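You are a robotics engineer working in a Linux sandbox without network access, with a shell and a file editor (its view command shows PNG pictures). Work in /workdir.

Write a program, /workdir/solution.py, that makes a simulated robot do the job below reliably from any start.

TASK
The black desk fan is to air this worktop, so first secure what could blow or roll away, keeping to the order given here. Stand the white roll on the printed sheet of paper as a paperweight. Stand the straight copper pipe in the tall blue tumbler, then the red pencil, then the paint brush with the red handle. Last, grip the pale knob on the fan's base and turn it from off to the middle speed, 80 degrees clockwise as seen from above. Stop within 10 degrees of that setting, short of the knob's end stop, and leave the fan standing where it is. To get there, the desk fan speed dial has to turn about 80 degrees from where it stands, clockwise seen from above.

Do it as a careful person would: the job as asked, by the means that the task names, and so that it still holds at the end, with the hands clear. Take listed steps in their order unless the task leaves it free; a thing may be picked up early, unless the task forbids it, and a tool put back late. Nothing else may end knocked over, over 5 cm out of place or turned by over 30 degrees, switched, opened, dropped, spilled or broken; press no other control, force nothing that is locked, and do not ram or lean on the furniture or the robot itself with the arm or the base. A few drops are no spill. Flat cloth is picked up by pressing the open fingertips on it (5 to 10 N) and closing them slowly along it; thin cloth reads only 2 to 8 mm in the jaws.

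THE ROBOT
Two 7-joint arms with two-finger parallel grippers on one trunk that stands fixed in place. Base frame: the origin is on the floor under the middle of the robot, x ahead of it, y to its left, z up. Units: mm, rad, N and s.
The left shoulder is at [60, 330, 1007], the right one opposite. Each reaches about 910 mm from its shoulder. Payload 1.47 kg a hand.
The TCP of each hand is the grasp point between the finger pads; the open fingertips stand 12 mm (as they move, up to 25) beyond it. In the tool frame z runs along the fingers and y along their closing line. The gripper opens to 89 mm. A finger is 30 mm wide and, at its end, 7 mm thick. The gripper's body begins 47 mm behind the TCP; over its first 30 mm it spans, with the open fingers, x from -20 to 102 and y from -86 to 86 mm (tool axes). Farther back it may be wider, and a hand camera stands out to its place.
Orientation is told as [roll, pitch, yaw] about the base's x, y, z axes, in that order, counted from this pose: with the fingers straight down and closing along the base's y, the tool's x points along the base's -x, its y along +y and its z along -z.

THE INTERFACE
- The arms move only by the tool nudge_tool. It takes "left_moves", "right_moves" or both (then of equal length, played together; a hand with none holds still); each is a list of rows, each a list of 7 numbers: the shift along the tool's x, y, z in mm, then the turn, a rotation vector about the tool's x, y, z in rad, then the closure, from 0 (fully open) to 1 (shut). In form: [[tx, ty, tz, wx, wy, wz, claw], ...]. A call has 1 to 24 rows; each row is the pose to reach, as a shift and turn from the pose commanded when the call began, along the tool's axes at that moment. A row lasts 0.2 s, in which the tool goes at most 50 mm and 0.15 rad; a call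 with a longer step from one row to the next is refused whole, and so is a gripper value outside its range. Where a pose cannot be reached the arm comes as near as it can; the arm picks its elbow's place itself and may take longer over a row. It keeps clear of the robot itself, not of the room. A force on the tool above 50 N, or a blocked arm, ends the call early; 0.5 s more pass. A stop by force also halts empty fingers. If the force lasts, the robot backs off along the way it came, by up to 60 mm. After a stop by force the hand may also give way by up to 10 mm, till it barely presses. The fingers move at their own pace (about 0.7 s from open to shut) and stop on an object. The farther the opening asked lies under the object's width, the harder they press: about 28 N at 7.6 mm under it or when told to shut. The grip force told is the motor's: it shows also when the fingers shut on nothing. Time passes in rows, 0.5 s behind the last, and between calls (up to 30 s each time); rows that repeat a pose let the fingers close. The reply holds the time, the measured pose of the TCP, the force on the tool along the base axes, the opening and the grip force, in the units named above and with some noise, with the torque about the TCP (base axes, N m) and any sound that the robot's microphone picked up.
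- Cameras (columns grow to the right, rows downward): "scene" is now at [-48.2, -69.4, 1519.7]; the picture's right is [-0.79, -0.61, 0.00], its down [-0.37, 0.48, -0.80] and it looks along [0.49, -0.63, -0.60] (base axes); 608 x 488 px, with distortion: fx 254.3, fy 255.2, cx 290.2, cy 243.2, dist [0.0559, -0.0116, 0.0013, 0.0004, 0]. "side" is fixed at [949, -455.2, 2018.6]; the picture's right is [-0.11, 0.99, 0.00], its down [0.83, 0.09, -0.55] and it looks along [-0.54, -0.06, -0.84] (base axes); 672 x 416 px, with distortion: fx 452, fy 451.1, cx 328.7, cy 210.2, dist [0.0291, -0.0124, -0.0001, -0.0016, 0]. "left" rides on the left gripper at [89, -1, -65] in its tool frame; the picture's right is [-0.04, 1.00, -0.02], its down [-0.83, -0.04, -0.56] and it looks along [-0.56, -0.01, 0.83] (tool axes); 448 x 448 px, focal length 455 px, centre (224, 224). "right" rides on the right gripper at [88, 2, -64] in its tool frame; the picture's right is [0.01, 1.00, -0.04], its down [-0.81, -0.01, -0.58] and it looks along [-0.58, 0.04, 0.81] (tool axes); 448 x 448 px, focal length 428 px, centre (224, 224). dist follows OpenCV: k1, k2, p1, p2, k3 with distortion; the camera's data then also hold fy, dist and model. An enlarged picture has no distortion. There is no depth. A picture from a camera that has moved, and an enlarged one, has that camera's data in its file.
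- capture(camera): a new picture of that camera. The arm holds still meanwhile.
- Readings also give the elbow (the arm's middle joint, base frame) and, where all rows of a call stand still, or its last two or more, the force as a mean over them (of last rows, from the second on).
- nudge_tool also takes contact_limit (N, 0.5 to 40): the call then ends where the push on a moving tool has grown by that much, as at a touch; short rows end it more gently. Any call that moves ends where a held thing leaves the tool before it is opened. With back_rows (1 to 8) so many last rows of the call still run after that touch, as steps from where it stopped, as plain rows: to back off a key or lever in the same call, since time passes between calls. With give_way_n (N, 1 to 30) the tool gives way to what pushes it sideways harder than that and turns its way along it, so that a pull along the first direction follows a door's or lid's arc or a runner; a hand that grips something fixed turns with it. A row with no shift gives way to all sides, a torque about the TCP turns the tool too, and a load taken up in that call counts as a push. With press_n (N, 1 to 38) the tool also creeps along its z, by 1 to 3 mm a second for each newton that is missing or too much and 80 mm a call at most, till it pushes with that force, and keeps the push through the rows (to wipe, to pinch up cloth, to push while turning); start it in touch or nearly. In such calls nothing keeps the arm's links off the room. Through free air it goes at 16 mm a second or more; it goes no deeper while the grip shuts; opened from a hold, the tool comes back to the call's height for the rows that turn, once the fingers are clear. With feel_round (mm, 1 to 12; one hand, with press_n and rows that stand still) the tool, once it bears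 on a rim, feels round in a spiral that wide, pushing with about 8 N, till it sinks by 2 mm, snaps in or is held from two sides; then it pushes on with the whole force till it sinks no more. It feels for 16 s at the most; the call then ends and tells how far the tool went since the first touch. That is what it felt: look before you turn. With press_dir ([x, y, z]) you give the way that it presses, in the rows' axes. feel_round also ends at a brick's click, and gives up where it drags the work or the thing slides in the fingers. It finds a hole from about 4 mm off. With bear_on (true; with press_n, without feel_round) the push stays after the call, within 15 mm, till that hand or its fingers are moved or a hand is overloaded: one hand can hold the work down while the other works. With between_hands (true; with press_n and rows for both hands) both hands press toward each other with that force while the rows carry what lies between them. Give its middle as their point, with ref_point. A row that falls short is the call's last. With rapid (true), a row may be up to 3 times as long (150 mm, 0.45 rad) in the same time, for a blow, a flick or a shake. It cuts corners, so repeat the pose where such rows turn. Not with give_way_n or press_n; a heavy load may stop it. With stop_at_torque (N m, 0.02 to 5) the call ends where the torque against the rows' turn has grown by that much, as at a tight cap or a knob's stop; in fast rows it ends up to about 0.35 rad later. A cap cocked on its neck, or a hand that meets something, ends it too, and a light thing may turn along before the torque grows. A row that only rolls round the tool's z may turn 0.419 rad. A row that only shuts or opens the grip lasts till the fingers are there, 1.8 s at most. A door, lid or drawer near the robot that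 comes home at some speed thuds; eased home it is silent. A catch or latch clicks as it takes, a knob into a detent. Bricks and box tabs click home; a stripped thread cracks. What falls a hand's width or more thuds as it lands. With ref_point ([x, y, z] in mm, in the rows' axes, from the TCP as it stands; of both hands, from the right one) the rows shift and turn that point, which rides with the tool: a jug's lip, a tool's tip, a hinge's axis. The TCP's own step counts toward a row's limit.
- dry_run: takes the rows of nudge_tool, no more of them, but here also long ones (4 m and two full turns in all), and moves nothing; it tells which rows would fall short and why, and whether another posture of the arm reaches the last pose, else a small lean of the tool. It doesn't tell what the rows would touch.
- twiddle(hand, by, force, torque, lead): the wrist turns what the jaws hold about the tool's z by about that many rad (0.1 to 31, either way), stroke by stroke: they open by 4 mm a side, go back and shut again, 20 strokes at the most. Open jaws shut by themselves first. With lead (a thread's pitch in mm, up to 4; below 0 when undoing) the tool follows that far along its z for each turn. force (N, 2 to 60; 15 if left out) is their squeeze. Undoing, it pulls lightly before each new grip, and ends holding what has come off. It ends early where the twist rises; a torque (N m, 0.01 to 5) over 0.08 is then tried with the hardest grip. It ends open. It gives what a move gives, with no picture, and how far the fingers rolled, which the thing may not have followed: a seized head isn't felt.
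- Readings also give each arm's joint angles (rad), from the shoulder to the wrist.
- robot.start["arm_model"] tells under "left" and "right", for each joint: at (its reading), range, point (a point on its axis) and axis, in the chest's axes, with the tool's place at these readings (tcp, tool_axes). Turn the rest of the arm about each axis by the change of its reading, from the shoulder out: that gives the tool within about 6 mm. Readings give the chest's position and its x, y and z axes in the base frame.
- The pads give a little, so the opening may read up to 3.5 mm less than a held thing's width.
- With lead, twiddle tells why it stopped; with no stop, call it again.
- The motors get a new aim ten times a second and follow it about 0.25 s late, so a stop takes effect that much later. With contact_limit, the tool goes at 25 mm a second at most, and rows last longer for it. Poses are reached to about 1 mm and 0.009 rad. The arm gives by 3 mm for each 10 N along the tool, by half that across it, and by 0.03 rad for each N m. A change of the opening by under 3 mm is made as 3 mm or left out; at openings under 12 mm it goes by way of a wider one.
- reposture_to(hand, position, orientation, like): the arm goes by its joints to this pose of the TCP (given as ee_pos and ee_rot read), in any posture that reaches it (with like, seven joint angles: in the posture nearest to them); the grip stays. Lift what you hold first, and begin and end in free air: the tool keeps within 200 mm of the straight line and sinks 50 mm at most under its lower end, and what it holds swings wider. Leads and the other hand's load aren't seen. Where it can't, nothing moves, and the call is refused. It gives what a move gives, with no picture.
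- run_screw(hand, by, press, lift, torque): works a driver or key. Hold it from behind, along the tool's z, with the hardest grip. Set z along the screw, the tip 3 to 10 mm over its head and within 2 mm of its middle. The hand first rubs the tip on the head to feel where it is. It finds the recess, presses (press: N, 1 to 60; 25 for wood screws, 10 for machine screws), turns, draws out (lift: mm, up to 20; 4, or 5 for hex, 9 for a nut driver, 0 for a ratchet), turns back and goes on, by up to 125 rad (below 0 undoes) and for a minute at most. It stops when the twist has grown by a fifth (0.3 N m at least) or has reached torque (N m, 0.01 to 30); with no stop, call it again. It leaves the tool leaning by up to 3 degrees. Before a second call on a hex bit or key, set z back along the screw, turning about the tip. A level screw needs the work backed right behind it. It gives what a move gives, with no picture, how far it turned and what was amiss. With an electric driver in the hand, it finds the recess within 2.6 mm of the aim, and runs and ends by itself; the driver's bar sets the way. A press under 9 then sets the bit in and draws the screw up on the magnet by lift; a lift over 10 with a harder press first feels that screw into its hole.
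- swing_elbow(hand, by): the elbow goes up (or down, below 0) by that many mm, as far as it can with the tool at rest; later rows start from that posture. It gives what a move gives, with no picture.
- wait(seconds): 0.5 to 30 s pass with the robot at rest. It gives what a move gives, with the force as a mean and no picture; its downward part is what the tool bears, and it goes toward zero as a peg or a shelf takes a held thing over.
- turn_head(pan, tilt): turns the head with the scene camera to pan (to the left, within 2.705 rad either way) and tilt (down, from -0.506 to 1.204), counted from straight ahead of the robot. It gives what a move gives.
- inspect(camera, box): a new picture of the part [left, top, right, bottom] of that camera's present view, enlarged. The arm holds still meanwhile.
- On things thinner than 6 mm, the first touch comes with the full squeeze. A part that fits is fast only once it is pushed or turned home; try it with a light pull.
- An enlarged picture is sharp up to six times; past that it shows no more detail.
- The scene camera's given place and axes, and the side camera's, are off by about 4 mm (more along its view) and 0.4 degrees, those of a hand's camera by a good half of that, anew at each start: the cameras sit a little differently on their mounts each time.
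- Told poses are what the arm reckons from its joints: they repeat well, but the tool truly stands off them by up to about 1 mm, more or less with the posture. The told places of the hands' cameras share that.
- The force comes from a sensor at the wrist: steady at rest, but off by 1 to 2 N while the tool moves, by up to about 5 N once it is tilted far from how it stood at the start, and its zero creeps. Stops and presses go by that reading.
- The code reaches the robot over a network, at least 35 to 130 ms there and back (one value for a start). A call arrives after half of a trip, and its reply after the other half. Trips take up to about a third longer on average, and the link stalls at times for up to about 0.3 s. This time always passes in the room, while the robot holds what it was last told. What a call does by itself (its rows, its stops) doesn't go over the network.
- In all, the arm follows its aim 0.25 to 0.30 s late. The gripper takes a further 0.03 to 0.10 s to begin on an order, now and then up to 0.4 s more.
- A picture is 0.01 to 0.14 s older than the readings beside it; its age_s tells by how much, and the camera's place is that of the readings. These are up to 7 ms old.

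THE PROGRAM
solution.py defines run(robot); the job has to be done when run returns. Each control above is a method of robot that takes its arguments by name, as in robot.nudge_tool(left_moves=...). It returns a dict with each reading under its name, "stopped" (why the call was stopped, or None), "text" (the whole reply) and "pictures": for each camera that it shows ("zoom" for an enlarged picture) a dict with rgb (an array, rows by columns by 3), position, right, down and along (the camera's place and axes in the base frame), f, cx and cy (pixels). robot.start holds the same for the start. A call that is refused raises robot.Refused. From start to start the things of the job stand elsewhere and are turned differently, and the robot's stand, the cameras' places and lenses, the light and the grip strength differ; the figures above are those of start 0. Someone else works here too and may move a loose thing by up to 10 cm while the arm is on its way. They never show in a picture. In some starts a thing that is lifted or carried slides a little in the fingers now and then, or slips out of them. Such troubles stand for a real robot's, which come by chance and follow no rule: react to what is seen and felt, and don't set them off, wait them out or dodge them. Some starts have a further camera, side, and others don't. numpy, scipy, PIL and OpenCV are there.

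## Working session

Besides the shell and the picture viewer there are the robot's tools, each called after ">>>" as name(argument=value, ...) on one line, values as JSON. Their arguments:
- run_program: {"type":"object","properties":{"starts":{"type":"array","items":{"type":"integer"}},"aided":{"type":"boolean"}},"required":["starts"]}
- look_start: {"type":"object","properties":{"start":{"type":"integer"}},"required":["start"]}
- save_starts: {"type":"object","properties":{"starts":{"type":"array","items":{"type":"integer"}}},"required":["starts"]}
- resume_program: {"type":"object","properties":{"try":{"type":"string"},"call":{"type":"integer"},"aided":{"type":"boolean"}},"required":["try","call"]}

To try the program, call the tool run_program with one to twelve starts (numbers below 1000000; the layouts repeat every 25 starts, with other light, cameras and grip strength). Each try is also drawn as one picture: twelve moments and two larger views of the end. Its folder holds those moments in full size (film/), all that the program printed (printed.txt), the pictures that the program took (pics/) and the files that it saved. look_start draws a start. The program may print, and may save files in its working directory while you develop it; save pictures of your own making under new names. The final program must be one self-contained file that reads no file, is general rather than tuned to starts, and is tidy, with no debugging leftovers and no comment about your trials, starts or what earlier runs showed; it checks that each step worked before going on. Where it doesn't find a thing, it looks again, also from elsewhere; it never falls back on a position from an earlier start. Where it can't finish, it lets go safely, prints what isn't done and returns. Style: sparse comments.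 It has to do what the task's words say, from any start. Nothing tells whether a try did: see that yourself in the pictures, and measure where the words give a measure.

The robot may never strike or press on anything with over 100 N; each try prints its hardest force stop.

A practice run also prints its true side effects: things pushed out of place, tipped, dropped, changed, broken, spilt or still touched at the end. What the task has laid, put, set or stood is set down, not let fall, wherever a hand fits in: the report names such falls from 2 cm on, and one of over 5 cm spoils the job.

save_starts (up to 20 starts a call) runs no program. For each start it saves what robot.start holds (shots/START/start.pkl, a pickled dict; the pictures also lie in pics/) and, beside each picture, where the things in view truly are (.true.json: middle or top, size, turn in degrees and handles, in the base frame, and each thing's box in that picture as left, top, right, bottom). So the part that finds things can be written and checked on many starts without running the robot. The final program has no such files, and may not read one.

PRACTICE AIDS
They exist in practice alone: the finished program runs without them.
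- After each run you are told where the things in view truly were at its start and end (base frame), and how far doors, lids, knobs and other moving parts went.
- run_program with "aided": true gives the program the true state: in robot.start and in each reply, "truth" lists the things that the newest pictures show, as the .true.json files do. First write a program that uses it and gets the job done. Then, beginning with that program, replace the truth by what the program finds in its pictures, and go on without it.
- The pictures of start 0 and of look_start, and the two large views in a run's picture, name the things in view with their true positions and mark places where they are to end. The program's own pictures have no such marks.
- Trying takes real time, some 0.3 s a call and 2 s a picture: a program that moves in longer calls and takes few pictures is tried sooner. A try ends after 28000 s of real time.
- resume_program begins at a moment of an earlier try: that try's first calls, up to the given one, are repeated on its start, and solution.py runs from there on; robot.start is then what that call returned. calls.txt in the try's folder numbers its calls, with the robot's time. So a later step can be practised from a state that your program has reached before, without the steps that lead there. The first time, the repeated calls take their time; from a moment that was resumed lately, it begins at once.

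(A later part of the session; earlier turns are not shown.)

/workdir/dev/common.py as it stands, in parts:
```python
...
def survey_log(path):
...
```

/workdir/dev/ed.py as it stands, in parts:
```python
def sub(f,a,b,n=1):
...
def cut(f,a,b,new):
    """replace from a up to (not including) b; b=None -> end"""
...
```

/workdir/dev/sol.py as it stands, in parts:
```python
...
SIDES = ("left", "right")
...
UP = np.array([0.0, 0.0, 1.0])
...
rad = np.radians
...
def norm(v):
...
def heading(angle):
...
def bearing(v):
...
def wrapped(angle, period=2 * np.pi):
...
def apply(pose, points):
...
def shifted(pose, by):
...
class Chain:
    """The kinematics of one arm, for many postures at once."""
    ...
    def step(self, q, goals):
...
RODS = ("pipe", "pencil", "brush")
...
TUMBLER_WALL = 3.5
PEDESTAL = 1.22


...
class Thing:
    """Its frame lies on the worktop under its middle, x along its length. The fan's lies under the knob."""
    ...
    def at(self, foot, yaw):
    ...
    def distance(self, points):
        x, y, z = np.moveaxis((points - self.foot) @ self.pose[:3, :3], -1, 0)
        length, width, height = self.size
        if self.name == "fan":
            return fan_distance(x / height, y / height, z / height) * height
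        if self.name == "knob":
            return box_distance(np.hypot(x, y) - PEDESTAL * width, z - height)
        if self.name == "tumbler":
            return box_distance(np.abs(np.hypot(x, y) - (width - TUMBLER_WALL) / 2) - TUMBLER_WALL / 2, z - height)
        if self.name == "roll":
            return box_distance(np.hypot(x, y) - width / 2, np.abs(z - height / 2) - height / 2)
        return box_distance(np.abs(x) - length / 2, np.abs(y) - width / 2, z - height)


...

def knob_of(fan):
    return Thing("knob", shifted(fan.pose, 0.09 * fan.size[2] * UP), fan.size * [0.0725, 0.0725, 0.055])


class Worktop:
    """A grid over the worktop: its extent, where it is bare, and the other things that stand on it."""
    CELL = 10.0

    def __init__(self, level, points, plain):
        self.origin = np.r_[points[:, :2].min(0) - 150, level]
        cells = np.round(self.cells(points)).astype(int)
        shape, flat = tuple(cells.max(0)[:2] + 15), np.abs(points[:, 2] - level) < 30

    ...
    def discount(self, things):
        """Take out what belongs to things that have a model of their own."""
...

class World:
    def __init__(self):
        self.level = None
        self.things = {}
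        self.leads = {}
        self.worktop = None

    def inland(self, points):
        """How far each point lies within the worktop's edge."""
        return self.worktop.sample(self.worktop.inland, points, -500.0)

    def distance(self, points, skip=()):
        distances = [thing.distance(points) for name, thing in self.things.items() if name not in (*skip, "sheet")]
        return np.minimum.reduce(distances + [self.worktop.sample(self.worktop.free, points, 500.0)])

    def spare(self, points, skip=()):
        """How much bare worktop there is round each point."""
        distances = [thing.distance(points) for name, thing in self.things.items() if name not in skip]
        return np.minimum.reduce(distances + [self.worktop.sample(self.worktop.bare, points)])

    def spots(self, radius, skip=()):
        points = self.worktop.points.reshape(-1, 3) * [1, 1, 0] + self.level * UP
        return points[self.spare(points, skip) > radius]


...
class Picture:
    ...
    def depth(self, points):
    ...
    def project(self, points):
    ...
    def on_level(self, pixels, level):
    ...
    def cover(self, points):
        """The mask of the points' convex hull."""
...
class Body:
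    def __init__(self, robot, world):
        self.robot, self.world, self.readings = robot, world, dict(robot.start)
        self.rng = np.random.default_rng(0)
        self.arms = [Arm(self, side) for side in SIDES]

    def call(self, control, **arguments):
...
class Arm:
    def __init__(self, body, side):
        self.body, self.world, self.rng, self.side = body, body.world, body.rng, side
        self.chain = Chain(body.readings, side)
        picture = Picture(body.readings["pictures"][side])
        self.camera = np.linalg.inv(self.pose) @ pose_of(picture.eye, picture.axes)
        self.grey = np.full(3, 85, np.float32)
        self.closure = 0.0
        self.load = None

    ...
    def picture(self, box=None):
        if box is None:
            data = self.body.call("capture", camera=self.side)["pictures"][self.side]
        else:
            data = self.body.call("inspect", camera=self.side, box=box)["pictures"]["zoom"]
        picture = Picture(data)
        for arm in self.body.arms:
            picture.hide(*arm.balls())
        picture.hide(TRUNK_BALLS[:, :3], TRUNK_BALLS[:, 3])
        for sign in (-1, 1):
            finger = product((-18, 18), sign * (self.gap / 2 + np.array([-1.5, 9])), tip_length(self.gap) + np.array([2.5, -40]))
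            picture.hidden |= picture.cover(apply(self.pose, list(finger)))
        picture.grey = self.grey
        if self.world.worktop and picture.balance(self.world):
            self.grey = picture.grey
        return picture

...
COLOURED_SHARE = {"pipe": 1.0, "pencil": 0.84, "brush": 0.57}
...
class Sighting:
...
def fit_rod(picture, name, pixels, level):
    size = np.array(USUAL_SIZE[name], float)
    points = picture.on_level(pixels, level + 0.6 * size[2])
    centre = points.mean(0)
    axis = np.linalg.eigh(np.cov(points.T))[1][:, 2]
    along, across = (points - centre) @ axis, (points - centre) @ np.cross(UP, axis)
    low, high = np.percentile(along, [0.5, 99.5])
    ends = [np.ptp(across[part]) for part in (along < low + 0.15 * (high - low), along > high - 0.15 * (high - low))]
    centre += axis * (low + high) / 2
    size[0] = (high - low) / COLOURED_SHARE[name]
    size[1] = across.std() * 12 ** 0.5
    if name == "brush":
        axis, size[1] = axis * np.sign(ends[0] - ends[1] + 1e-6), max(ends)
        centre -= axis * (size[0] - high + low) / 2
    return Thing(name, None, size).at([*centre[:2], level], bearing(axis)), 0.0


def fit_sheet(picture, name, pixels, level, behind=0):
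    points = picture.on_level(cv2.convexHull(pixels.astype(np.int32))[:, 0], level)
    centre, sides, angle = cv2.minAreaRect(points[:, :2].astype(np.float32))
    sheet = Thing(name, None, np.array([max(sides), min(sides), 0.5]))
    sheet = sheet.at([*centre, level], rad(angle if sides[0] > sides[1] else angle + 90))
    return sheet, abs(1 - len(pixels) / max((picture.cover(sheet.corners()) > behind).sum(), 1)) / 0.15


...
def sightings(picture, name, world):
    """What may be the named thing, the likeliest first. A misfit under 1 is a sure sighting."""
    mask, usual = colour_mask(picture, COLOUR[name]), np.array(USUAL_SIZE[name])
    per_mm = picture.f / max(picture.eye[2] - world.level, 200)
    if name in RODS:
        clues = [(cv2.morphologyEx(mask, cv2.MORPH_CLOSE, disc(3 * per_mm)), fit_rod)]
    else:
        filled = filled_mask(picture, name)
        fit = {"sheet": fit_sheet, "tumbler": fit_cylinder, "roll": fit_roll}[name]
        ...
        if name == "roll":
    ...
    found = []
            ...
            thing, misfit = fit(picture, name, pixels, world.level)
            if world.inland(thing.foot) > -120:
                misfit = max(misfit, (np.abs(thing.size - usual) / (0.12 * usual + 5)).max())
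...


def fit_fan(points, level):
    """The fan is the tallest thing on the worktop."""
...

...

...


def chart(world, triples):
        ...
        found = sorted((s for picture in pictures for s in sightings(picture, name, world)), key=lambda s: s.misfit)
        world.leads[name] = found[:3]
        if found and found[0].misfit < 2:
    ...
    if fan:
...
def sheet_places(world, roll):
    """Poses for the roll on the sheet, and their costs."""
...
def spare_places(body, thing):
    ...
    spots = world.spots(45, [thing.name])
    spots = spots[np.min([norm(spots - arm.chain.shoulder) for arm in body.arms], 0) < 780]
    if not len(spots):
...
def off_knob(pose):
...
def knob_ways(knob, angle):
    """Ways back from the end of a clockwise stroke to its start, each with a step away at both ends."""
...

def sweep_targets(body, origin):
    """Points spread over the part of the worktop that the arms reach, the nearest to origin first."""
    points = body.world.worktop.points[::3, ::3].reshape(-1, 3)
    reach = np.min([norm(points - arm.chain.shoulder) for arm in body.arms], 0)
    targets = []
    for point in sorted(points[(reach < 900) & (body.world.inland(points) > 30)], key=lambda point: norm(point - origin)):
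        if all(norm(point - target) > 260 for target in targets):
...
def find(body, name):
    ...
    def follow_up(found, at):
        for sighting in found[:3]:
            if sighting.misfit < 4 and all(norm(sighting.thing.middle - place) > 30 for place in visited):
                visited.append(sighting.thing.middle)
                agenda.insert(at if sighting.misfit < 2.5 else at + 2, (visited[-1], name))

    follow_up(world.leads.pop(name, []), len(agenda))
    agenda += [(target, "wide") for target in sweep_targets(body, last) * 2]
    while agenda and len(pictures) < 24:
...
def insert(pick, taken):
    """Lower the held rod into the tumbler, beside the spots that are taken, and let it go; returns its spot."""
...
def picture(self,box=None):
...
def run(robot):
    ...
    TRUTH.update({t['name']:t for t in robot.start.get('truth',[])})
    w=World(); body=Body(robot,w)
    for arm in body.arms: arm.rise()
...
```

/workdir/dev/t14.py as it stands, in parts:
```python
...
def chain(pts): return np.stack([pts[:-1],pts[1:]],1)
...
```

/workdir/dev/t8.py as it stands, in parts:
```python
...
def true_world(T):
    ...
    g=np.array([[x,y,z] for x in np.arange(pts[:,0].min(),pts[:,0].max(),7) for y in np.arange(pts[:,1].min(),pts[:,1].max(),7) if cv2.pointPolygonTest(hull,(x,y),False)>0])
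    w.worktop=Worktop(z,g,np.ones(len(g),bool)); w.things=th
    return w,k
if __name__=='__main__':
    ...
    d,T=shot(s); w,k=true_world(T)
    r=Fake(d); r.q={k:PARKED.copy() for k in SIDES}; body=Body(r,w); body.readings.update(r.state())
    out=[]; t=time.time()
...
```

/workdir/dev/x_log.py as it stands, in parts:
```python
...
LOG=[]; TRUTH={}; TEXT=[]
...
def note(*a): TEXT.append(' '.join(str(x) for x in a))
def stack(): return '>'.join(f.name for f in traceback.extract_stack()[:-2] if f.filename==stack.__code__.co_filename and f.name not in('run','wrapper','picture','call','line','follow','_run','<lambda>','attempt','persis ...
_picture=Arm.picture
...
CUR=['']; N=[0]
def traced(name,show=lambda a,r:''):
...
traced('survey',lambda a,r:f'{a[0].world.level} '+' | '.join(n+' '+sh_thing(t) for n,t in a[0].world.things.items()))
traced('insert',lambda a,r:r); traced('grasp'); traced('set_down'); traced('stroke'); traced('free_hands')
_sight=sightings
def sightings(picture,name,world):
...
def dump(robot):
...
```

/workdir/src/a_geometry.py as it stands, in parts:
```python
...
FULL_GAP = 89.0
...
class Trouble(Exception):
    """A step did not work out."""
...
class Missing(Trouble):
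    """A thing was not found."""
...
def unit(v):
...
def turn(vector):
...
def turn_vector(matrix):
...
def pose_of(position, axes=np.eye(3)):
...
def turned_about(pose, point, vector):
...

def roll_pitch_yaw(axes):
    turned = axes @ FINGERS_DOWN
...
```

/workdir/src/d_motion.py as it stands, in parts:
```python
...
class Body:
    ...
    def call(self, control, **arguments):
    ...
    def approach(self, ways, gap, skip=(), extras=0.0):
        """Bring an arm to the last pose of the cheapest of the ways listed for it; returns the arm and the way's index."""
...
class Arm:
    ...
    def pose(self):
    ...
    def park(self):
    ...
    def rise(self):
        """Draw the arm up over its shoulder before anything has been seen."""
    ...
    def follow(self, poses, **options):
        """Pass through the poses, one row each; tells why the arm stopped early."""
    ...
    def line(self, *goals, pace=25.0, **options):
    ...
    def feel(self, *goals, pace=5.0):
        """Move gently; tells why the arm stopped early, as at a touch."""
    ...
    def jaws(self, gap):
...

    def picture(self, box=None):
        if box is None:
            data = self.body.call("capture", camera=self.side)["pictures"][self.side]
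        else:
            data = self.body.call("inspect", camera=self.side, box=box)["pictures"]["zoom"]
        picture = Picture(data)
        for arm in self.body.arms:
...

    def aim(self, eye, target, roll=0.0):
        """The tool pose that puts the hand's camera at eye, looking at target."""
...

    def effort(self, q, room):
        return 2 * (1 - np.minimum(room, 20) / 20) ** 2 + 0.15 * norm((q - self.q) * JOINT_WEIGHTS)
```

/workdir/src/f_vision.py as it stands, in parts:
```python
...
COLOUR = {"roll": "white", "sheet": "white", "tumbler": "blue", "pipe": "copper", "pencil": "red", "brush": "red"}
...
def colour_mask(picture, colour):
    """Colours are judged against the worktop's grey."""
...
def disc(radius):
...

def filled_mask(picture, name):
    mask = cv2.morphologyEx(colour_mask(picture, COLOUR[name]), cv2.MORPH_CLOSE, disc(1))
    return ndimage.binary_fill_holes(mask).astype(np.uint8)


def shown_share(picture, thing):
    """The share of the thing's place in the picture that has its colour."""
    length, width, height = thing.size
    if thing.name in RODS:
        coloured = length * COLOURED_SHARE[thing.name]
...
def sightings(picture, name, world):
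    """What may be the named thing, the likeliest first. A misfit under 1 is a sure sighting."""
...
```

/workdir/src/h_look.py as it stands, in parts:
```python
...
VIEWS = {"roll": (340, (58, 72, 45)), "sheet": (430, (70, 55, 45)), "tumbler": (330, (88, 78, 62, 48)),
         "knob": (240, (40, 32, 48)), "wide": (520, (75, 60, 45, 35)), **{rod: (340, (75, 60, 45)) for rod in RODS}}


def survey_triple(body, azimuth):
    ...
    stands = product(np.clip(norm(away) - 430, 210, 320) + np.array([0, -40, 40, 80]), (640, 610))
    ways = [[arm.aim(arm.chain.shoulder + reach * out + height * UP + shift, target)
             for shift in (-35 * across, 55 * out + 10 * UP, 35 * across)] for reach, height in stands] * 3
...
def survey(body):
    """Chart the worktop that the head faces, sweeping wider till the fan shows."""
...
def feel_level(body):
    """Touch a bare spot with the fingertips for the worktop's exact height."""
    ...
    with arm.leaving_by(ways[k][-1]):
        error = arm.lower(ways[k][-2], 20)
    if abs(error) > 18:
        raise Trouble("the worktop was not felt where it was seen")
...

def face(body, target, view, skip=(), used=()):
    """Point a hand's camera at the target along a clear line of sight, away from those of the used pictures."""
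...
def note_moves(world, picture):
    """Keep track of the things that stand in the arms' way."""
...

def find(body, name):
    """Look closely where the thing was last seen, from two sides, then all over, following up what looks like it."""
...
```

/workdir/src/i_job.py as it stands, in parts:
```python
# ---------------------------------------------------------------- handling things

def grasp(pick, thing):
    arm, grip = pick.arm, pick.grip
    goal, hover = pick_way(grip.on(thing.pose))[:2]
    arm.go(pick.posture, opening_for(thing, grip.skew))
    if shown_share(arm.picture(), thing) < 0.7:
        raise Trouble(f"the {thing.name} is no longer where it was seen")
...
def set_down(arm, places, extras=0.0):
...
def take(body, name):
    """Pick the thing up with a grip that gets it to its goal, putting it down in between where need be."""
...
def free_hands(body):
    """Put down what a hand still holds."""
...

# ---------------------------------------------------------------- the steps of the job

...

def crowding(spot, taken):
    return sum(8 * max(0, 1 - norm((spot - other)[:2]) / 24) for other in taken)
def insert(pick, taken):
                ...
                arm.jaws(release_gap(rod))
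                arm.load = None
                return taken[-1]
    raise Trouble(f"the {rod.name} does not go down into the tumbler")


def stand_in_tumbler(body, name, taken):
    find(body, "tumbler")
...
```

View /tmp/m.png

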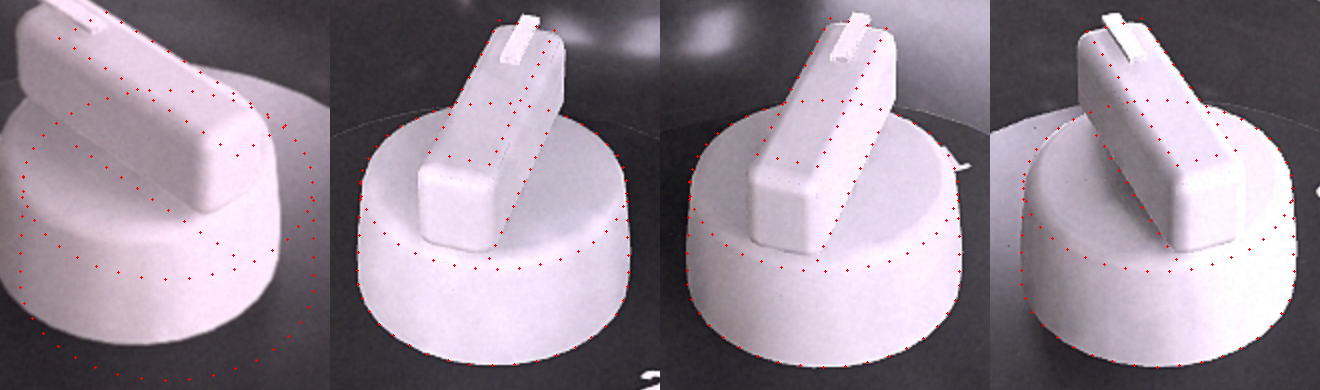

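```bash
cd /workdir && python3 - <<'E'
import sys; sys.path.insert(0,'dev')
from ed import *
f='src/c_world.py'
cut(f,'def knob_of','class Worktop','''def knob_of(fan):
    """The knob's frame lies on its pedestal, x along its ridge."""
    width = KNOB_SHARE * fan.size[2]
    return Thing("knob", shifted(fan.pose, 1.13 * width * UP), width * np.array([1, 1, 0.81]))


''')
sub(f,'PEDESTAL = 1.22\n','KNOB_SHARE = 0.081\n')
sub(f,'np.hypot(x, y) - PEDESTAL * width','np.hypot(x, y) - 1.1 * width')
sub(f,'''class World:
    def __init__(self):
''','''class World:
    def __init__(self, shoulders):
        self.shoulders = shoulders
''')
sub(f,'''    def inland(self, points):''','''    def reach(self, points):
        return np.minimum(*[norm(points - shoulder) for shoulder in self.shoulders])

    def inland(self, points):''')
f='src/d_motion.py'
sub(f,'''    def __init__(self, robot, world):
        self.robot, self.world, self.readings = robot, world, dict(robot.start)
        self.rng = np.random.default_rng(0)
        self.arms = [Arm(self, side) for side in SIDES]
''','''    def __init__(self, robot):
        self.robot, self.readings, self.rng = robot, dict(robot.start), np.random.default_rng(0)
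        chains = [Chain(robot.start, side) for side in SIDES]
        self.world = World([chain.shoulder for chain in chains])
        self.arms = [Arm(self, side, chain) for side, chain in zip(SIDES, chains)]
''')
sub(f,'''    def __init__(self, body, side):
        self.body, self.world, self.rng, self.side = body, body.world, body.rng, side
        self.chain = Chain(body.readings, side)
''','''    def __init__(self, body, side, chain):
        self.body, self.world, self.rng, self.side, self.chain = body, body.world, body.rng, side, chain
''')
sub(f,'''        self.grey = np.full(3, 85''','''        self.mount_error = None
        self.grey = np.full(3, 85''')
sub(f,'''        picture = Picture(data)
        for arm''','''        picture = Picture(data)
        if self.mount_error is not None:
            picture.eye = picture.eye + picture.axes[:, :2] @ self.mount_error
        for arm''')
sub('src/g_plan.py','np.min([norm(spots - arm.chain.shoulder) for arm in body.arms], 0) < 780','world.reach(spots) < 780')
f='src/f_vision.py'
sub(f,'world.inland(thing.foot) > -120:','world.inland(thing.foot) > -120 and world.reach(thing.foot) < 1020:')
cut(f,'    ends = [np.ptp','def fit_sheet','''    centre += axis * (low + high) / 2
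    size[:2], misfit = ((high - low) / COLOURED_SHARE[name], across.std() * 12 ** 0.5 - 2), 0.0
    if name == "brush":
        parts = np.array_split(across[np.argsort(along)], 8)
        widths = np.array([np.ptp(part) for part in parts]) + 3 * picture.depth(centre) / picture.f
        axis, size[1] = axis * (1 if widths[0] > widths[-1] else -1), max(widths[[0, -1]])
        centre -= axis * (size[0] - high + low) / 2
        misfit = max(0, widths[1:-1].min() / size[1] - 0.55) / 0.25
    return Thing(name, None, size).at([*centre[:2], level], bearing(axis)), misfit


''')
sub(f,'world.leads[name] = found[:3]','world.leads[name] = found')
sub(f,'''def fit_fan(''','''def knob_outline(picture, knob):
    ring = heading(np.linspace(0, 2 * np.pi, 40))
    parts = np.r_[0.5 * ring, 0.475 * ring + 0.42 * UP], np.array(list(product((-0.46, 0.46), (-0.12, 0.12), (0.42, 0.81))))
    drum, ridge = [picture.cover(apply(knob.pose, part * knob.size[0])) for part in parts]
    return drum | ridge


def edge_flux(picture, blur):
    """Summed over a patch, this gives how much of the patch's outline runs along an edge from dark to pale."""
    shades = np.sqrt(picture.rgb.mean(2, np.float32))
    slopes = np.array([ndimage.gaussian_filter(shades, blur, order) * blur for order in ((1, 0), (0, 1))])
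    down, right = slopes / (np.hypot(*slopes) + 0.4)
    return -np.float32(np.gradient(down, axis=0) + np.gradient(right, axis=1))


def fit_knob(picture, fan):
    """Match the outline of the knob and its ridge, anywhere in the picture."""
    per_mm = picture.f / picture.depth(fan.foot)

    def match(flux, scale, twist):
        scaled = replace(fan, size=fan.size * scale).at(fan.foot, fan.yaw + twist)
        knob = knob_of(scaled)
        outline = knob_outline(picture, knob)
        left, top, width, height = cv2.boundingRect(outline)
        if not width:
            return -np.inf, fan
        scores = cv2.matchTemplate(flux, np.float32(outline[top:top + height, left:left + width]), cv2.TM_CCORR)
        _, score, _, corner = cv2.minMaxLoc(scores)
        foot = picture.on_level([picture.project(knob.foot) + corner - [left, top]], knob.foot[2])[0]
        return score / (1.6 * (width + height)), scaled.at([*foot[:2], fan.foot[2]], scaled.yaw)

    for blur, growth, twists in ((0.9, 0.05, range(-90, 90, 12)), (0.5, 0.02, range(-90, 90, 6)), (0.3, 0.008, range(-7, 8))):
        flux = edge_flux(picture, max(blur * per_mm, 0.8))
        score, fan = max((match(flux, 1 + growth * k, twist) for k in range(-2, 3) for twist in rad(twists)),
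                         key=lambda result: result[0])
    return Sighting(knob_of(fan), max((1 - score) / 0.45, abs(fan.size[2] / 400 - 1) / 0.2))


def fit_fan(''')
f='src/h_look.py'
sub(f,'''    reach = np.min([norm(points - arm.chain.shoulder) for arm in body.arms], 0)
    targets = []
    for point in sorted(points[(reach < 900) & (body.world.inland(points) > 30)], key''','''    points, targets = points[(world.reach(points) < 900) & (world.inland(points) > 30)], []
    for point in sorted(points, key''')
sub(f,'def sweep_targets(body, origin)','def sweep_targets(world, origin)')
sub(f,'points = body.world.worktop.points','points = world.worktop.points')
sub(f,'sweep_targets(body, last)','sweep_targets(world, last)')
sub(f,'for sighting in found[:3]:','for sighting in found[:8]:')
sub(f,'agenda.insert(at if sighting.misfit < 2.5 else at + 2, (visited[-1], name))','''agenda.insert(at if sighting.misfit < 2.5 else at + 2, (visited[-1], name))
                at += 1''')
sub('dev/cache.py','w=World();','w=World([Chain(st,k).shoulder for k in SIDES]);')
sub('dev/t8.py','w=World();','w=World([np.array([60,y,1007.]) for y in(330,-330)]);')
sub('dev/t8.py','body=Body(r,w);','body=Body(r); body.world.__dict__.update(w.__dict__);')
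sub('dev/t8.py',"w.things=th\n","w.things=th; th['knob']=knob_of(th['fan'])\n")
E
rm -f /tmp/w_*.pkl; dev/build.sh; cat > dev/t15.py <<'E'
from common import *
from sol import *
for s in sys.argv[1:]:
    st,P,T=survey_log(f'/workdir/runs/{s}/log.pkl'); z=T['delivery note']['top_z']-0.5; out=[]
    k=T['desk fan speed dial']; fy=bearing(-np.array(T['desk fan vanes']['axis']))
    for p in P:
        if 'knob' not in p.rd['tag']: continue
        k=[t for t in p.rd['truth'] if t['name']==k['name']][0]
        fan=Thing('fan',None,np.full(3,400.)).at([k['pivot'][0]+9,k['pivot'][1]-8,z],0.3); t=time.time()
        f=fit_knob(p,fan); a=f.thing
        out.append(f"m{f.misfit:.2f} {np.round(a.foot-k['pivot'],1)} {np.degrees(wrapped(a.yaw-fy+rad(k['now']),np.pi)):.1f}deg {time.time()-t:.0f}s")
    print(s[-3:],*out,sep=' | ')
E
dev/par.sh dev/t15.py 015_start201 $(cd runs; ls -d 010_*)
```

```text
201 | m0.63 [-3.  -5.2 -0.3] 0.0deg 1s | m0.40 [2.1 0.3 0.1] 0.0deg 1s | m0.48 [ 2.4 -0.7  0.1] -1.2deg 1s | m0.89 [ 1.8 -2.4 -0.5] 2.8deg 1s
101 | m0.43 [ 0.9 -2.5 -0.2] 3.5deg 0s
102 | m0.40 [ 0.4 -2.7  1.2] 0.3deg 0s
103 | m0.40 [-1.8 -4.3 -0.1] -2.0deg 1s
105 | m0.40 [ 1.1 -0.8 -0.2] -0.5deg 1s
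106 | m0.48 [-0.2  0.9  0.7] -3.9deg 1s
108 | m0.40 [ 0.5 -1.5 -0. ] -2.0deg 1s
110 | m0.45 [ 1.3 -1.8  1.1] -0.1deg 1s
111 | m0.46 [0.1 1.2 0.9] -0.9deg 1s
112 | m0.45 [-1.3  1.2  1. ] 0.7deg 1s
114 | m0.40 [2.6 0.8 1.1] -1.5deg 1s
116 | m0.48 [-1.4 -0.5 -0.6] -1.7deg 1s
120 | m0.43 [ 3.5 -0.4  0.9] -0.3deg 0s
```

```bash
cd /workdir && python3 - <<'E'
import sys; sys.path.insert(0,'dev')
from ed import *
f='src/h_look.py'
cut(f,'def face(','def sweep_targets','''def face(arms, target, view, skip, dislike):
    """Point a hand's camera at the target along a clear line of sight; dislike gives a cost for each camera pose."""
    body, (distance, elevations) = arms[0].body, VIEWS[view]
    cameras, extras = [], []
    for (rank, up), around in product(enumerate(rad(elevations)), rad(range(0, 360, 20))):
        sight = np.cos(up) * heading(around) + np.sin(up) * UP
        clear = body.world.distance(target + np.linspace(40, distance, 25)[:, None] * sight, skip).min()
        for roll in (0, np.pi):
            cameras.append(camera_pose(target + distance * sight, target, roll))
            extras.append(0.7 * rank + 4 * np.clip(1 - clear / 60, 0, 2) ** 2 + dislike(cameras[-1]))
    return body.approach({arm: [[arm.aim(camera)] for camera in cameras] for arm in arms}, FULL_GAP, extras=extras)[0]


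def spot(arm, name, close=True):
    """Take a picture; returns it and what may be the named thing in it."""
    if name == "knob":
        picture = arm.picture(zoom=2 if close else 1)
        return picture, [fit_knob(picture, arm.world.things["fan"])]
    picture = arm.picture()
    note_moves(arm.world, picture)
    return picture, sightings(picture, name, arm.world)


def sure(found):
    return bool(found) and found[0].misfit < 1


def calibrate(arm, picture, thing):
    """Seen with the camera turned about, a thing seems to shift by twice the mount's error. Returns it corrected."""
    with suppress(NoWay):
        face([arm], thing.middle, thing.name, [thing.name], lambda camera: 6 * camera[:3, 0] @ picture.axes[:, 0])
        again, found = spot(arm, thing.name)
        if sure(found) and norm(found[0].thing.middle - thing.middle) < 25:
            first, second = [p.axes[:, :2] - np.outer(p.axes[:, 2], p.axes[2, :2]) / p.axes[2, 2] for p in (picture, again)]
            shift = found[0].thing.middle - thing.middle
            arm.mount_error = np.linalg.lstsq(np.r_[first - second, 0.4 * np.eye(2)], np.r_[shift, 0, 0], rcond=None)[0]
            return replace(thing, pose=shifted(thing.pose, first @ arm.mount_error))
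    return thing


''')
cut(f,'def find(',None,'''def find(body, name, pictures=None):
    """Look closely where the thing was last seen, from two sides, then all over, following up what looks like it.

    The pictures are added to the given list, and taken from elsewhere than those already in it.
    """
    world, pictures = body.world, [] if pictures is None else pictures
    last = world.things.get(name, world.things["fan"]).middle
    visited = [last] * (name in world.things)
    agenda = [(place, name) for place in visited * 2]

    def follow_up(found, at):
        for sighting in found[:8]:
            if sighting.misfit < 4 and all(norm(sighting.thing.middle - place) > 30 for place in visited):
                visited.append(sighting.thing.middle)
                agenda.insert(at if sighting.misfit < 2.5 else at + 2, (visited[-1], name))
                at += 1

    def repetition(camera):
        return sum(6 * max(0, 1 - norm(camera[:3, 3] - picture.eye) / 180) for picture in pictures)

    follow_up(world.leads.pop(name, []), len(agenda))
    agenda += [(target, "wide") for target in sweep_targets(world, last) * 2]
    for _ in range(MOST_LOOKS):
        if not agenda:
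            break
        target, view = agenda.pop(0)
        with suppress(NoWay):
            arm = face(body.arms, target, view, [name], repetition)
            picture, found = spot(arm, name, view == name)
            pictures.append(picture)
            if view == name and sure(found):
                thing = found[0].thing if arm.mount_error is not None else calibrate(arm, picture, found[0].thing)
                world.things[name] = thing
                world.worktop.discount([thing])
                return thing
            follow_up(found, 0)
    raise Missing(f"the {name} is nowhere to be seen")
''')
sub(f,'''for rod in RODS}}
''','''for rod in RODS}}
MOST_LOOKS = 30
''')
sub(f,'arm.aim(arm.chain.shoulder + reach * out + height * UP + shift, target)','arm.aim(camera_pose(arm.chain.shoulder + reach * out + height * UP + shift, target))')
sub(f,'ways[k][-2], 20)','ways[k][-2], 25)'); sub(f,'abs(error) > 18','abs(error) > 23')
f='src/d_motion.py'
cut(f,'    def aim(','    def effort','''    def aim(self, camera):
        """The tool pose that gives the hand's camera that pose."""
        return camera @ np.linalg.inv(self.camera)

''')
sub(f,'''    def picture(self, box=None):
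        if box is None:
''','''    def picture(self, zoom=1):
        if zoom == 1:
''')
sub(f,'''        else:
            data = self.body.call("inspect"''','''        else:
            box = [int(size * (1 + sign / zoom) / 2) for sign in (-1, 1) for size in self.frame[::-1]]
            data = self.body.call("inspect"''')
sub(f,'''        self.mount_error = None
''','''        self.frame = picture.shape
        self.mount_error = None
''')
sub('src/a_geometry.py','def roll_pitch_yaw','''def camera_pose(eye, target, roll=0.0):
    along = unit(target - eye)
    right = unit(np.cross(along, UP))
    return pose_of(eye, np.c_[right, np.cross(along, right), along] @ turn(UP * roll))


def roll_pitch_yaw''')
f='src/f_vision.py'
cut(f,'def filled_mask','def shown_share','''def filled_mask(picture, name):
    """Print, holes and the tumbler's dim inside are filled in."""
    mask = cv2.morphologyEx(colour_mask(picture, COLOUR[name]), cv2.MORPH_CLOSE, disc(1))
    for outline in cv2.findContours(mask, cv2.RETR_EXTERNAL, cv2.CHAIN_APPROX_SIMPLE)[0]:
        cv2.drawContours(mask, [cv2.convexHull(outline) if name == "tumbler" else outline], 0, 1, -1)
    return mask


''')
sub(f,'def knob_outline','''def mouth_view(picture, tumbler):
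    """The colours that show in the tumbler's mouth, on a grid that is the same for each picture."""
    grid = np.array([[x, y, 1] for x, y in product(np.linspace(-0.36, 0.36, 19), repeat=2) if np.hypot(x, y) < 0.37])
    columns, rows = picture.project(tumbler.foot + grid * tumbler.size).T
    shades = np.log(cv2.GaussianBlur(picture.rgb.astype(np.float32), (0, 0), 3) / picture.grey + 0.1)
    colours = np.array([ndimage.map_coordinates(shades[..., k], [rows, columns], order=1) for k in range(3)]).T
    return colours - colours.mean()


def knob_outline''')
f='src/i_job.py'
cut(f,'# ---------------------------------------------------------------- the steps','def crowding','')
cut(f,'def stand_in_tumbler',None,'''def approach_knob(body, angle, opening):
    """Bring a hand before the knob for the longest part of the turn that it can manage."""
    for part in (angle, angle / 2, angle / 3):
        ways = knob_ways(body.world.things["knob"], part)
        with suppress(NoWay):
            arm, k = body.approach(dict.fromkeys(body.arms, ways), opening, ["knob"])
            return arm, ways[k][-2], part
    raise Trouble("no arm can turn the knob")


def stroke(body, angle):
    """Grip the knob and turn it clockwise by at most the angle; returns how far the hand turned."""
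    knob = body.world.things["knob"]
    opening = knob.size[0] + 20
    arm, grip, part = approach_knob(body, angle, opening)
    try:
        if arm.feel(grip):
            raise Trouble("a finger met the fan")
        arm.jaws(0)
        if abs(arm.gap - knob.size[0]) > 7:
            raise Trouble("the jaws did not close on the knob")
        start = arm.pose
        arc = [turned_about(start, knob.foot, -UP * step) for step in np.linspace(0, part, int(abs(part) / 0.065) + 2)[1:]]
        arm.follow(arc, stop_at_torque=KNOB_TORQUE, contact_limit=15)
        return -turn_vector(arm.pose[:3, :3] @ start[:3, :3].T)[2]
    finally:
        arm.jaws(opening)
        arm.line(off_knob(arm.pose), pace=15)


# ---------------------------------------------------------------- the job

class Job:
    def __init__(self, robot):
        self.body = Body(robot)
        self.world = self.body.world
        self.inside = None
        self.spots = {}
        self.knob_off = None

    def get_ready(self):
        if self.world.level is None:
            for arm in self.body.arms:
                arm.rise()
        survey(self.body)
        feel_level(self.body)

    def weigh_sheet_down(self):
        find(self.body, "sheet")
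        arm = take(self.body, "roll").arm
        set_down(arm, *sheet_places(self.world, arm.load))
        roll, sheet = find(self.body, "roll"), find(self.body, "sheet")
        off_middle = np.abs(apply(np.linalg.inv(sheet.pose), roll.foot))
        if not roll.upright or (off_middle > (sheet.size - roll.size) / 2)[:2].any():
            raise Trouble("the roll does not stand on the sheet")

    def look_inside(self):
        pictures = []
        tumbler = find(self.body, "tumbler", pictures)
        return mouth_view(max(pictures, key=lambda picture: unit(picture.eye - tumbler.foot)[2]), tumbler)

    def stand_in_tumbler(self, name):
        view = self.look_inside()
        before = self.before.setdefault(name, view)
        try:
            pick = take(self.body, name)
        except Missing:
            if name in self.spots or differ(before, view):
                return
            raise
        self.spots[name] = insert(pick, list(self.spots.values()))
        if not differ(before, self.look_inside()):
            raise Trouble(f"the {name} does not show in the tumbler")

    def ridge_bearing(self):
        """Look at the knob from several sides till two views agree."""
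        pictures, knobs = [], []
        for _ in range(5):
            knob = find(self.body, "knob", pictures)
            for other in knobs:
                apart = wrapped(other.yaw - knob.yaw, np.pi)
                if abs(apart) < rad(4) and norm(other.foot - knob.foot) < 10:
                    fan = replace(self.world.things["fan"], size=np.full(3, knob.size[0] / KNOB_SHARE))
                    fan = fan.at([*(knob.foot + other.foot)[:2] / 2, self.world.level], fan.yaw)
                    self.world.things.update(fan=fan, knob=knob_of(fan))
                    return knob.yaw + apart / 2
            knobs.append(knob)
        raise Trouble("the knob's setting cannot be read")

    def set_knob(self):
        for _ in range(4):
            ridge = self.ridge_bearing()
            self.knob_off = ridge if self.knob_off is None else self.knob_off
            left = wrapped(ridge - self.knob_off + KNOB_TURN - rad(20), np.pi) + rad(20)
            if abs(left) < rad(5):
                return
            for _ in range(5):
                if abs(left) > rad(2):
                    left -= stroke(self.body, left)
        raise Trouble("the knob does not stay at the middle speed")

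    def persist(self, step):
        for tries_left in reversed(range(TRIES)):
            try:
                free_hands(self.body)
                return step()
            except Trouble as trouble:
                if isinstance(trouble, Missing) or not tries_left:
                    raise

    def withdraw(self):
        with suppress(Trouble):
            free_hands(self.body)
        for arm in self.body.arms:
            with suppress(Trouble):
                arm.park()

    def run(self):
        steps = [("find the worktop", self.get_ready), ("stand the roll on the sheet", self.weigh_sheet_down),
                 *[(f"stand the {name} in the tumbler", partial(self.stand_in_tumbler, name)) for name in RODS],
                 ("turn the knob to the middle speed", self.set_knob)]
        try:
            while steps:
                self.persist(steps[0][1])
                steps.pop(0)
        except Trouble as trouble:
            print(f"Stopped because {trouble}. Not done: {', '.join(title for title, _ in steps)}.")
        self.withdraw()


def run(robot):
    Job(robot).run()
''')
sub(f,'        self.inside = None\n','        self.before = {}\n')
sub(f,'''# ---------------------------------------------------------------- handling things
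''','''# ---------------------------------------------------------------- handling things

KNOB_TURN = rad(80)
KNOB_TORQUE = 0.8
TRIES = 6

''')
sub(f,'''                arm.load = None
                return''','''                arm.load = None
                if rod.size[0] > tumbler.size[2]:
                    size = [tumbler.size[0] + 15, tumbler.size[1] + 15, rod.size[0] + 15]
                    arm.world.things["contents"] = Thing("contents", tumbler.pose, np.array(size))
                return''')
sub('src/f_vision.py','def knob_outline','''def differ(view, other):
    return np.percentile(norm(view - other), 95) > 0.3


def knob_outline''')
sub('src/h_look.py','face(body.arms, target, view, [name], repetition)','face(body.arms, target, view, [name, "contents"], repetition)')
f='dev/x_log.py'
cut(f,'def picture(','_call=','''def picture(self,zoom=1):
    p=_picture(self,zoom); rd=self.body.readings
    LOG.append((self.side,dict({k:v for k,v in rd.items() if k not in('pictures','arm_model')},tag=CUR[0]+' '+stack().replace('>spot','').split('>')[-1]),dict(rd['pictures'][self.side if zoom==1 else 'zoom'],position=p.eye),p.hidden))
    note('   PIC',len(LOG)-1,self.side,LOG[-1][1]['tag']); return p
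Arm.picture=picture
''')
cut(f,'_sight=sightings',None,'''_spot=spot
def spot(arm,name,close=True):
    p,f=_spot(arm,name,close); TEXT[-1]+=f" {'' if close else 'wide'} el{np.degrees(np.arcsin(-p.axes[2,2])):.0f} "+str([round(float(x.misfit),1) for x in f[:3]]); return p,f
_differ=differ
def differ(a,b): note('== differ',np.round(np.percentile(norm(a-b),[50,95]),2).tolist()); return _differ(a,b)
_share=shown_share
def shown_share(p,t):
    r=_share(p,t)
    if t.size[2]>0: note('== share',t.name,round(float(r),2))
    return r
traced('calibrate',lambda a,r:f'{a[0].side} {a[0].mount_error}')
_persist=Job.persist
def persist(self,step):
    def wrapper():
        try: return step()
        except Trouble as e: note('TROUBLE',type(e).__name__,e); WORLDS.append((N[0],plain(self.world))); raise
    return _persist(self,wrapper)
Job.persist=persist; WORLDS=[]
def plain(w): return w.level,{n:(t.pose.copy(),t.size.copy()) for n,t in w.things.items()}
def run(robot):
    job=Job(robot)
    try: job.run()
    except Exception: note(traceback.format_exc()); raise
    finally:
        WORLDS.append((N[0],plain(job.world)))
        pickle.dump((dict(robot.start),LOG,WORLDS),open('log.pkl','wb')); open('log.txt','w').write('\\n'.join(TEXT)+'\\n')
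''')
sub(f,"traced('stroke');","traced('stroke',lambda a,r:f'{np.degrees(a[1]):.1f} -> {np.degrees(r):.1f}');")
sub(f,"'attempt','persist')","'attempt','persist','weigh_sheet_down','stand_in_tumbler','get_ready','set_knob','approach','go','travel')")
E
dev/build.sh dev/x_log.py
```

```text
(no output)
```

>>> run_program(starts=[208,213])

```text
start 208: the program ran to its end; ended at 397 s after 199 calls; force stops 0; side effects: none; picture: runs/016_start208/film.png
truly, at the start (base frame, mm): masking film roll middle [768.0, 848.0, 944.0], turned -151.0 degrees; delivery note middle [778.0, 519.0, 897.0], its own corners [[697.0, 619.0, 897.0], [657.0, 476.0, 897.0], [859.0, 419.0, 897.0], [899.0, 561.0, 897.0]], 100% lying open; copper pipe offcut middle [674.0, 634.0, 904.0], turned 11.0 degrees; tall tumbler middle [540.0, 832.0, 987.0], turned -95.0 degrees; carpenters pencil middle [477.0, 877.0, 900.0], turned 87.0 degrees; paint brush middle [740.0, 739.0, 905.0], turned -176.0 degrees; desk fan speed dial middle [539.0, 193.0, 944.0], turned to 0.0 degrees (shut 0.0, open 120.0); desk fan vanes middle [565.0, 204.0, 1162.0], turned to 0.0 degrees (shut 0.0, open 180.0); desk fan middle [604.0, 220.0, 1096.0], turned -68.0 degrees
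truly, at the end (base frame, mm): masking film roll middle [778.0, 519.0, 944.0], turned 119.0 degrees; delivery note middle [779.0, 519.0, 897.0], its own corners [[698.0, 619.0, 897.0], [657.0, 477.0, 897.0], [859.0, 418.0, 897.0], [900.0, 561.0, 897.0]], 100% lying open; copper pipe offcut middle [531.0, 826.0, 960.0], turned 80.0 degrees; tall tumbler middle [540.0, 832.0, 987.0], turned -95.0 degrees; carpenters pencil middle [547.0, 814.0, 963.0], turned 45.0 degrees; paint brush middle [537.0, 832.0, 1009.0], turned -100.0 degrees; desk fan speed dial middle [539.0, 193.0, 944.0], turned to 79.8 degrees (shut 0.0, open 120.0)
truly, parts that move: desk fan speed dial turns from 0 (shut) to 120 (open) degrees: 0 at the start, 0 to 79.8 on the way, 79.8 at the end; desk fan vanes turns from 0 (shut) to 180 (open) degrees: 0 at the start, 0 to 47800.5 on the way, 47800.5 at the end; shallow glass cupboard door turns from 0 (shut) to 100 (open) degrees: 19.7 at the start, 19.7 to 19.7 on the way, 19.7 at the end; outer curved door turns from 0 (shut) to 80 (open) degrees: 0 at the start, 0 to 0 on the way, 0 at the end

start 213: the program ran to its end; ended at 547 s after 268 calls; force stops 0; side effects: none; picture: runs/016_start213/film.png
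truly, at the start (base frame, mm): masking film roll middle [753.0, -810.0, 906.0], turned 93.0 degrees; delivery note middle [387.0, -833.0, 858.0], its own corners [[491.0, -769.0, 858.0], [362.0, -714.0, 858.0], [284.0, -897.0, 858.0], [413.0, -951.0, 858.0]], 100% lying open; copper pipe offcut middle [703.0, -666.0, 865.0], turned 88.0 degrees; tall tumbler middle [427.0, -666.0, 943.0], turned 36.0 degrees; carpenters pencil middle [616.0, -629.0, 861.0], turned -55.0 degrees; paint brush middle [638.0, -901.0, 866.0], turned -99.0 degrees; desk fan speed dial middle [76.0, -578.0, 903.0], turned to 0.0 degrees (shut 0.0, open 120.0); desk fan vanes middle [86.0, -603.0, 1108.0], turned to 0.0 degrees (shut 0.0, open 180.0); desk fan middle [101.0, -640.0, 1046.0], turned -159.0 degrees
truly, at the end (base frame, mm): masking film roll middle [387.0, -834.0, 906.0], turned 3.0 degrees; delivery note middle [387.0, -833.0, 858.0], its own corners [[491.0, -770.0, 858.0], [363.0, -714.0, 858.0], [284.0, -896.0, 858.0], [412.0, -952.0, 858.0]], 100% lying open; copper pipe offcut middle [445.0, -658.0, 919.0], turned 25.0 degrees; tall tumbler middle [433.0, -664.0, 943.0], turned 38.0 degrees; carpenters pencil middle [439.0, -642.0, 921.0], turned 162.0 degrees; paint brush middle [438.0, -663.0, 965.0], turned 30.0 degrees; desk fan speed dial middle [76.0, -578.0, 903.0], turned to 87.2 degrees (shut 0.0, open 120.0)
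truly, parts that move: desk fan speed dial turns from 0 (shut) to 120 (open) degrees: 0 at the start, 0 to 87.2 on the way, 87.2 at the end; desk fan vanes turns from 0 (shut) to 180 (open) degrees: 0 at the start, 0 to 41656.7 on the way, 41656.7 at the end; shallow glass cupboard door turns from 0 (shut) to 100 (open) degrees: 18.1 at the start, 18.1 to 18.1 on the way, 18.1 at the end; outer curved door turns from 0 (shut) to 80 (open) degrees: 0 at the start, 0 to 0 on the way, 0 at the end; shallow china cupboard door turns from 0 (shut) to 100 (open) degrees: 0 at the start, 0 to 0 on the way, 0 at the end
Stopped because the knob is nowhere to be seen. Not done: turn the knob to the middle speed.
```

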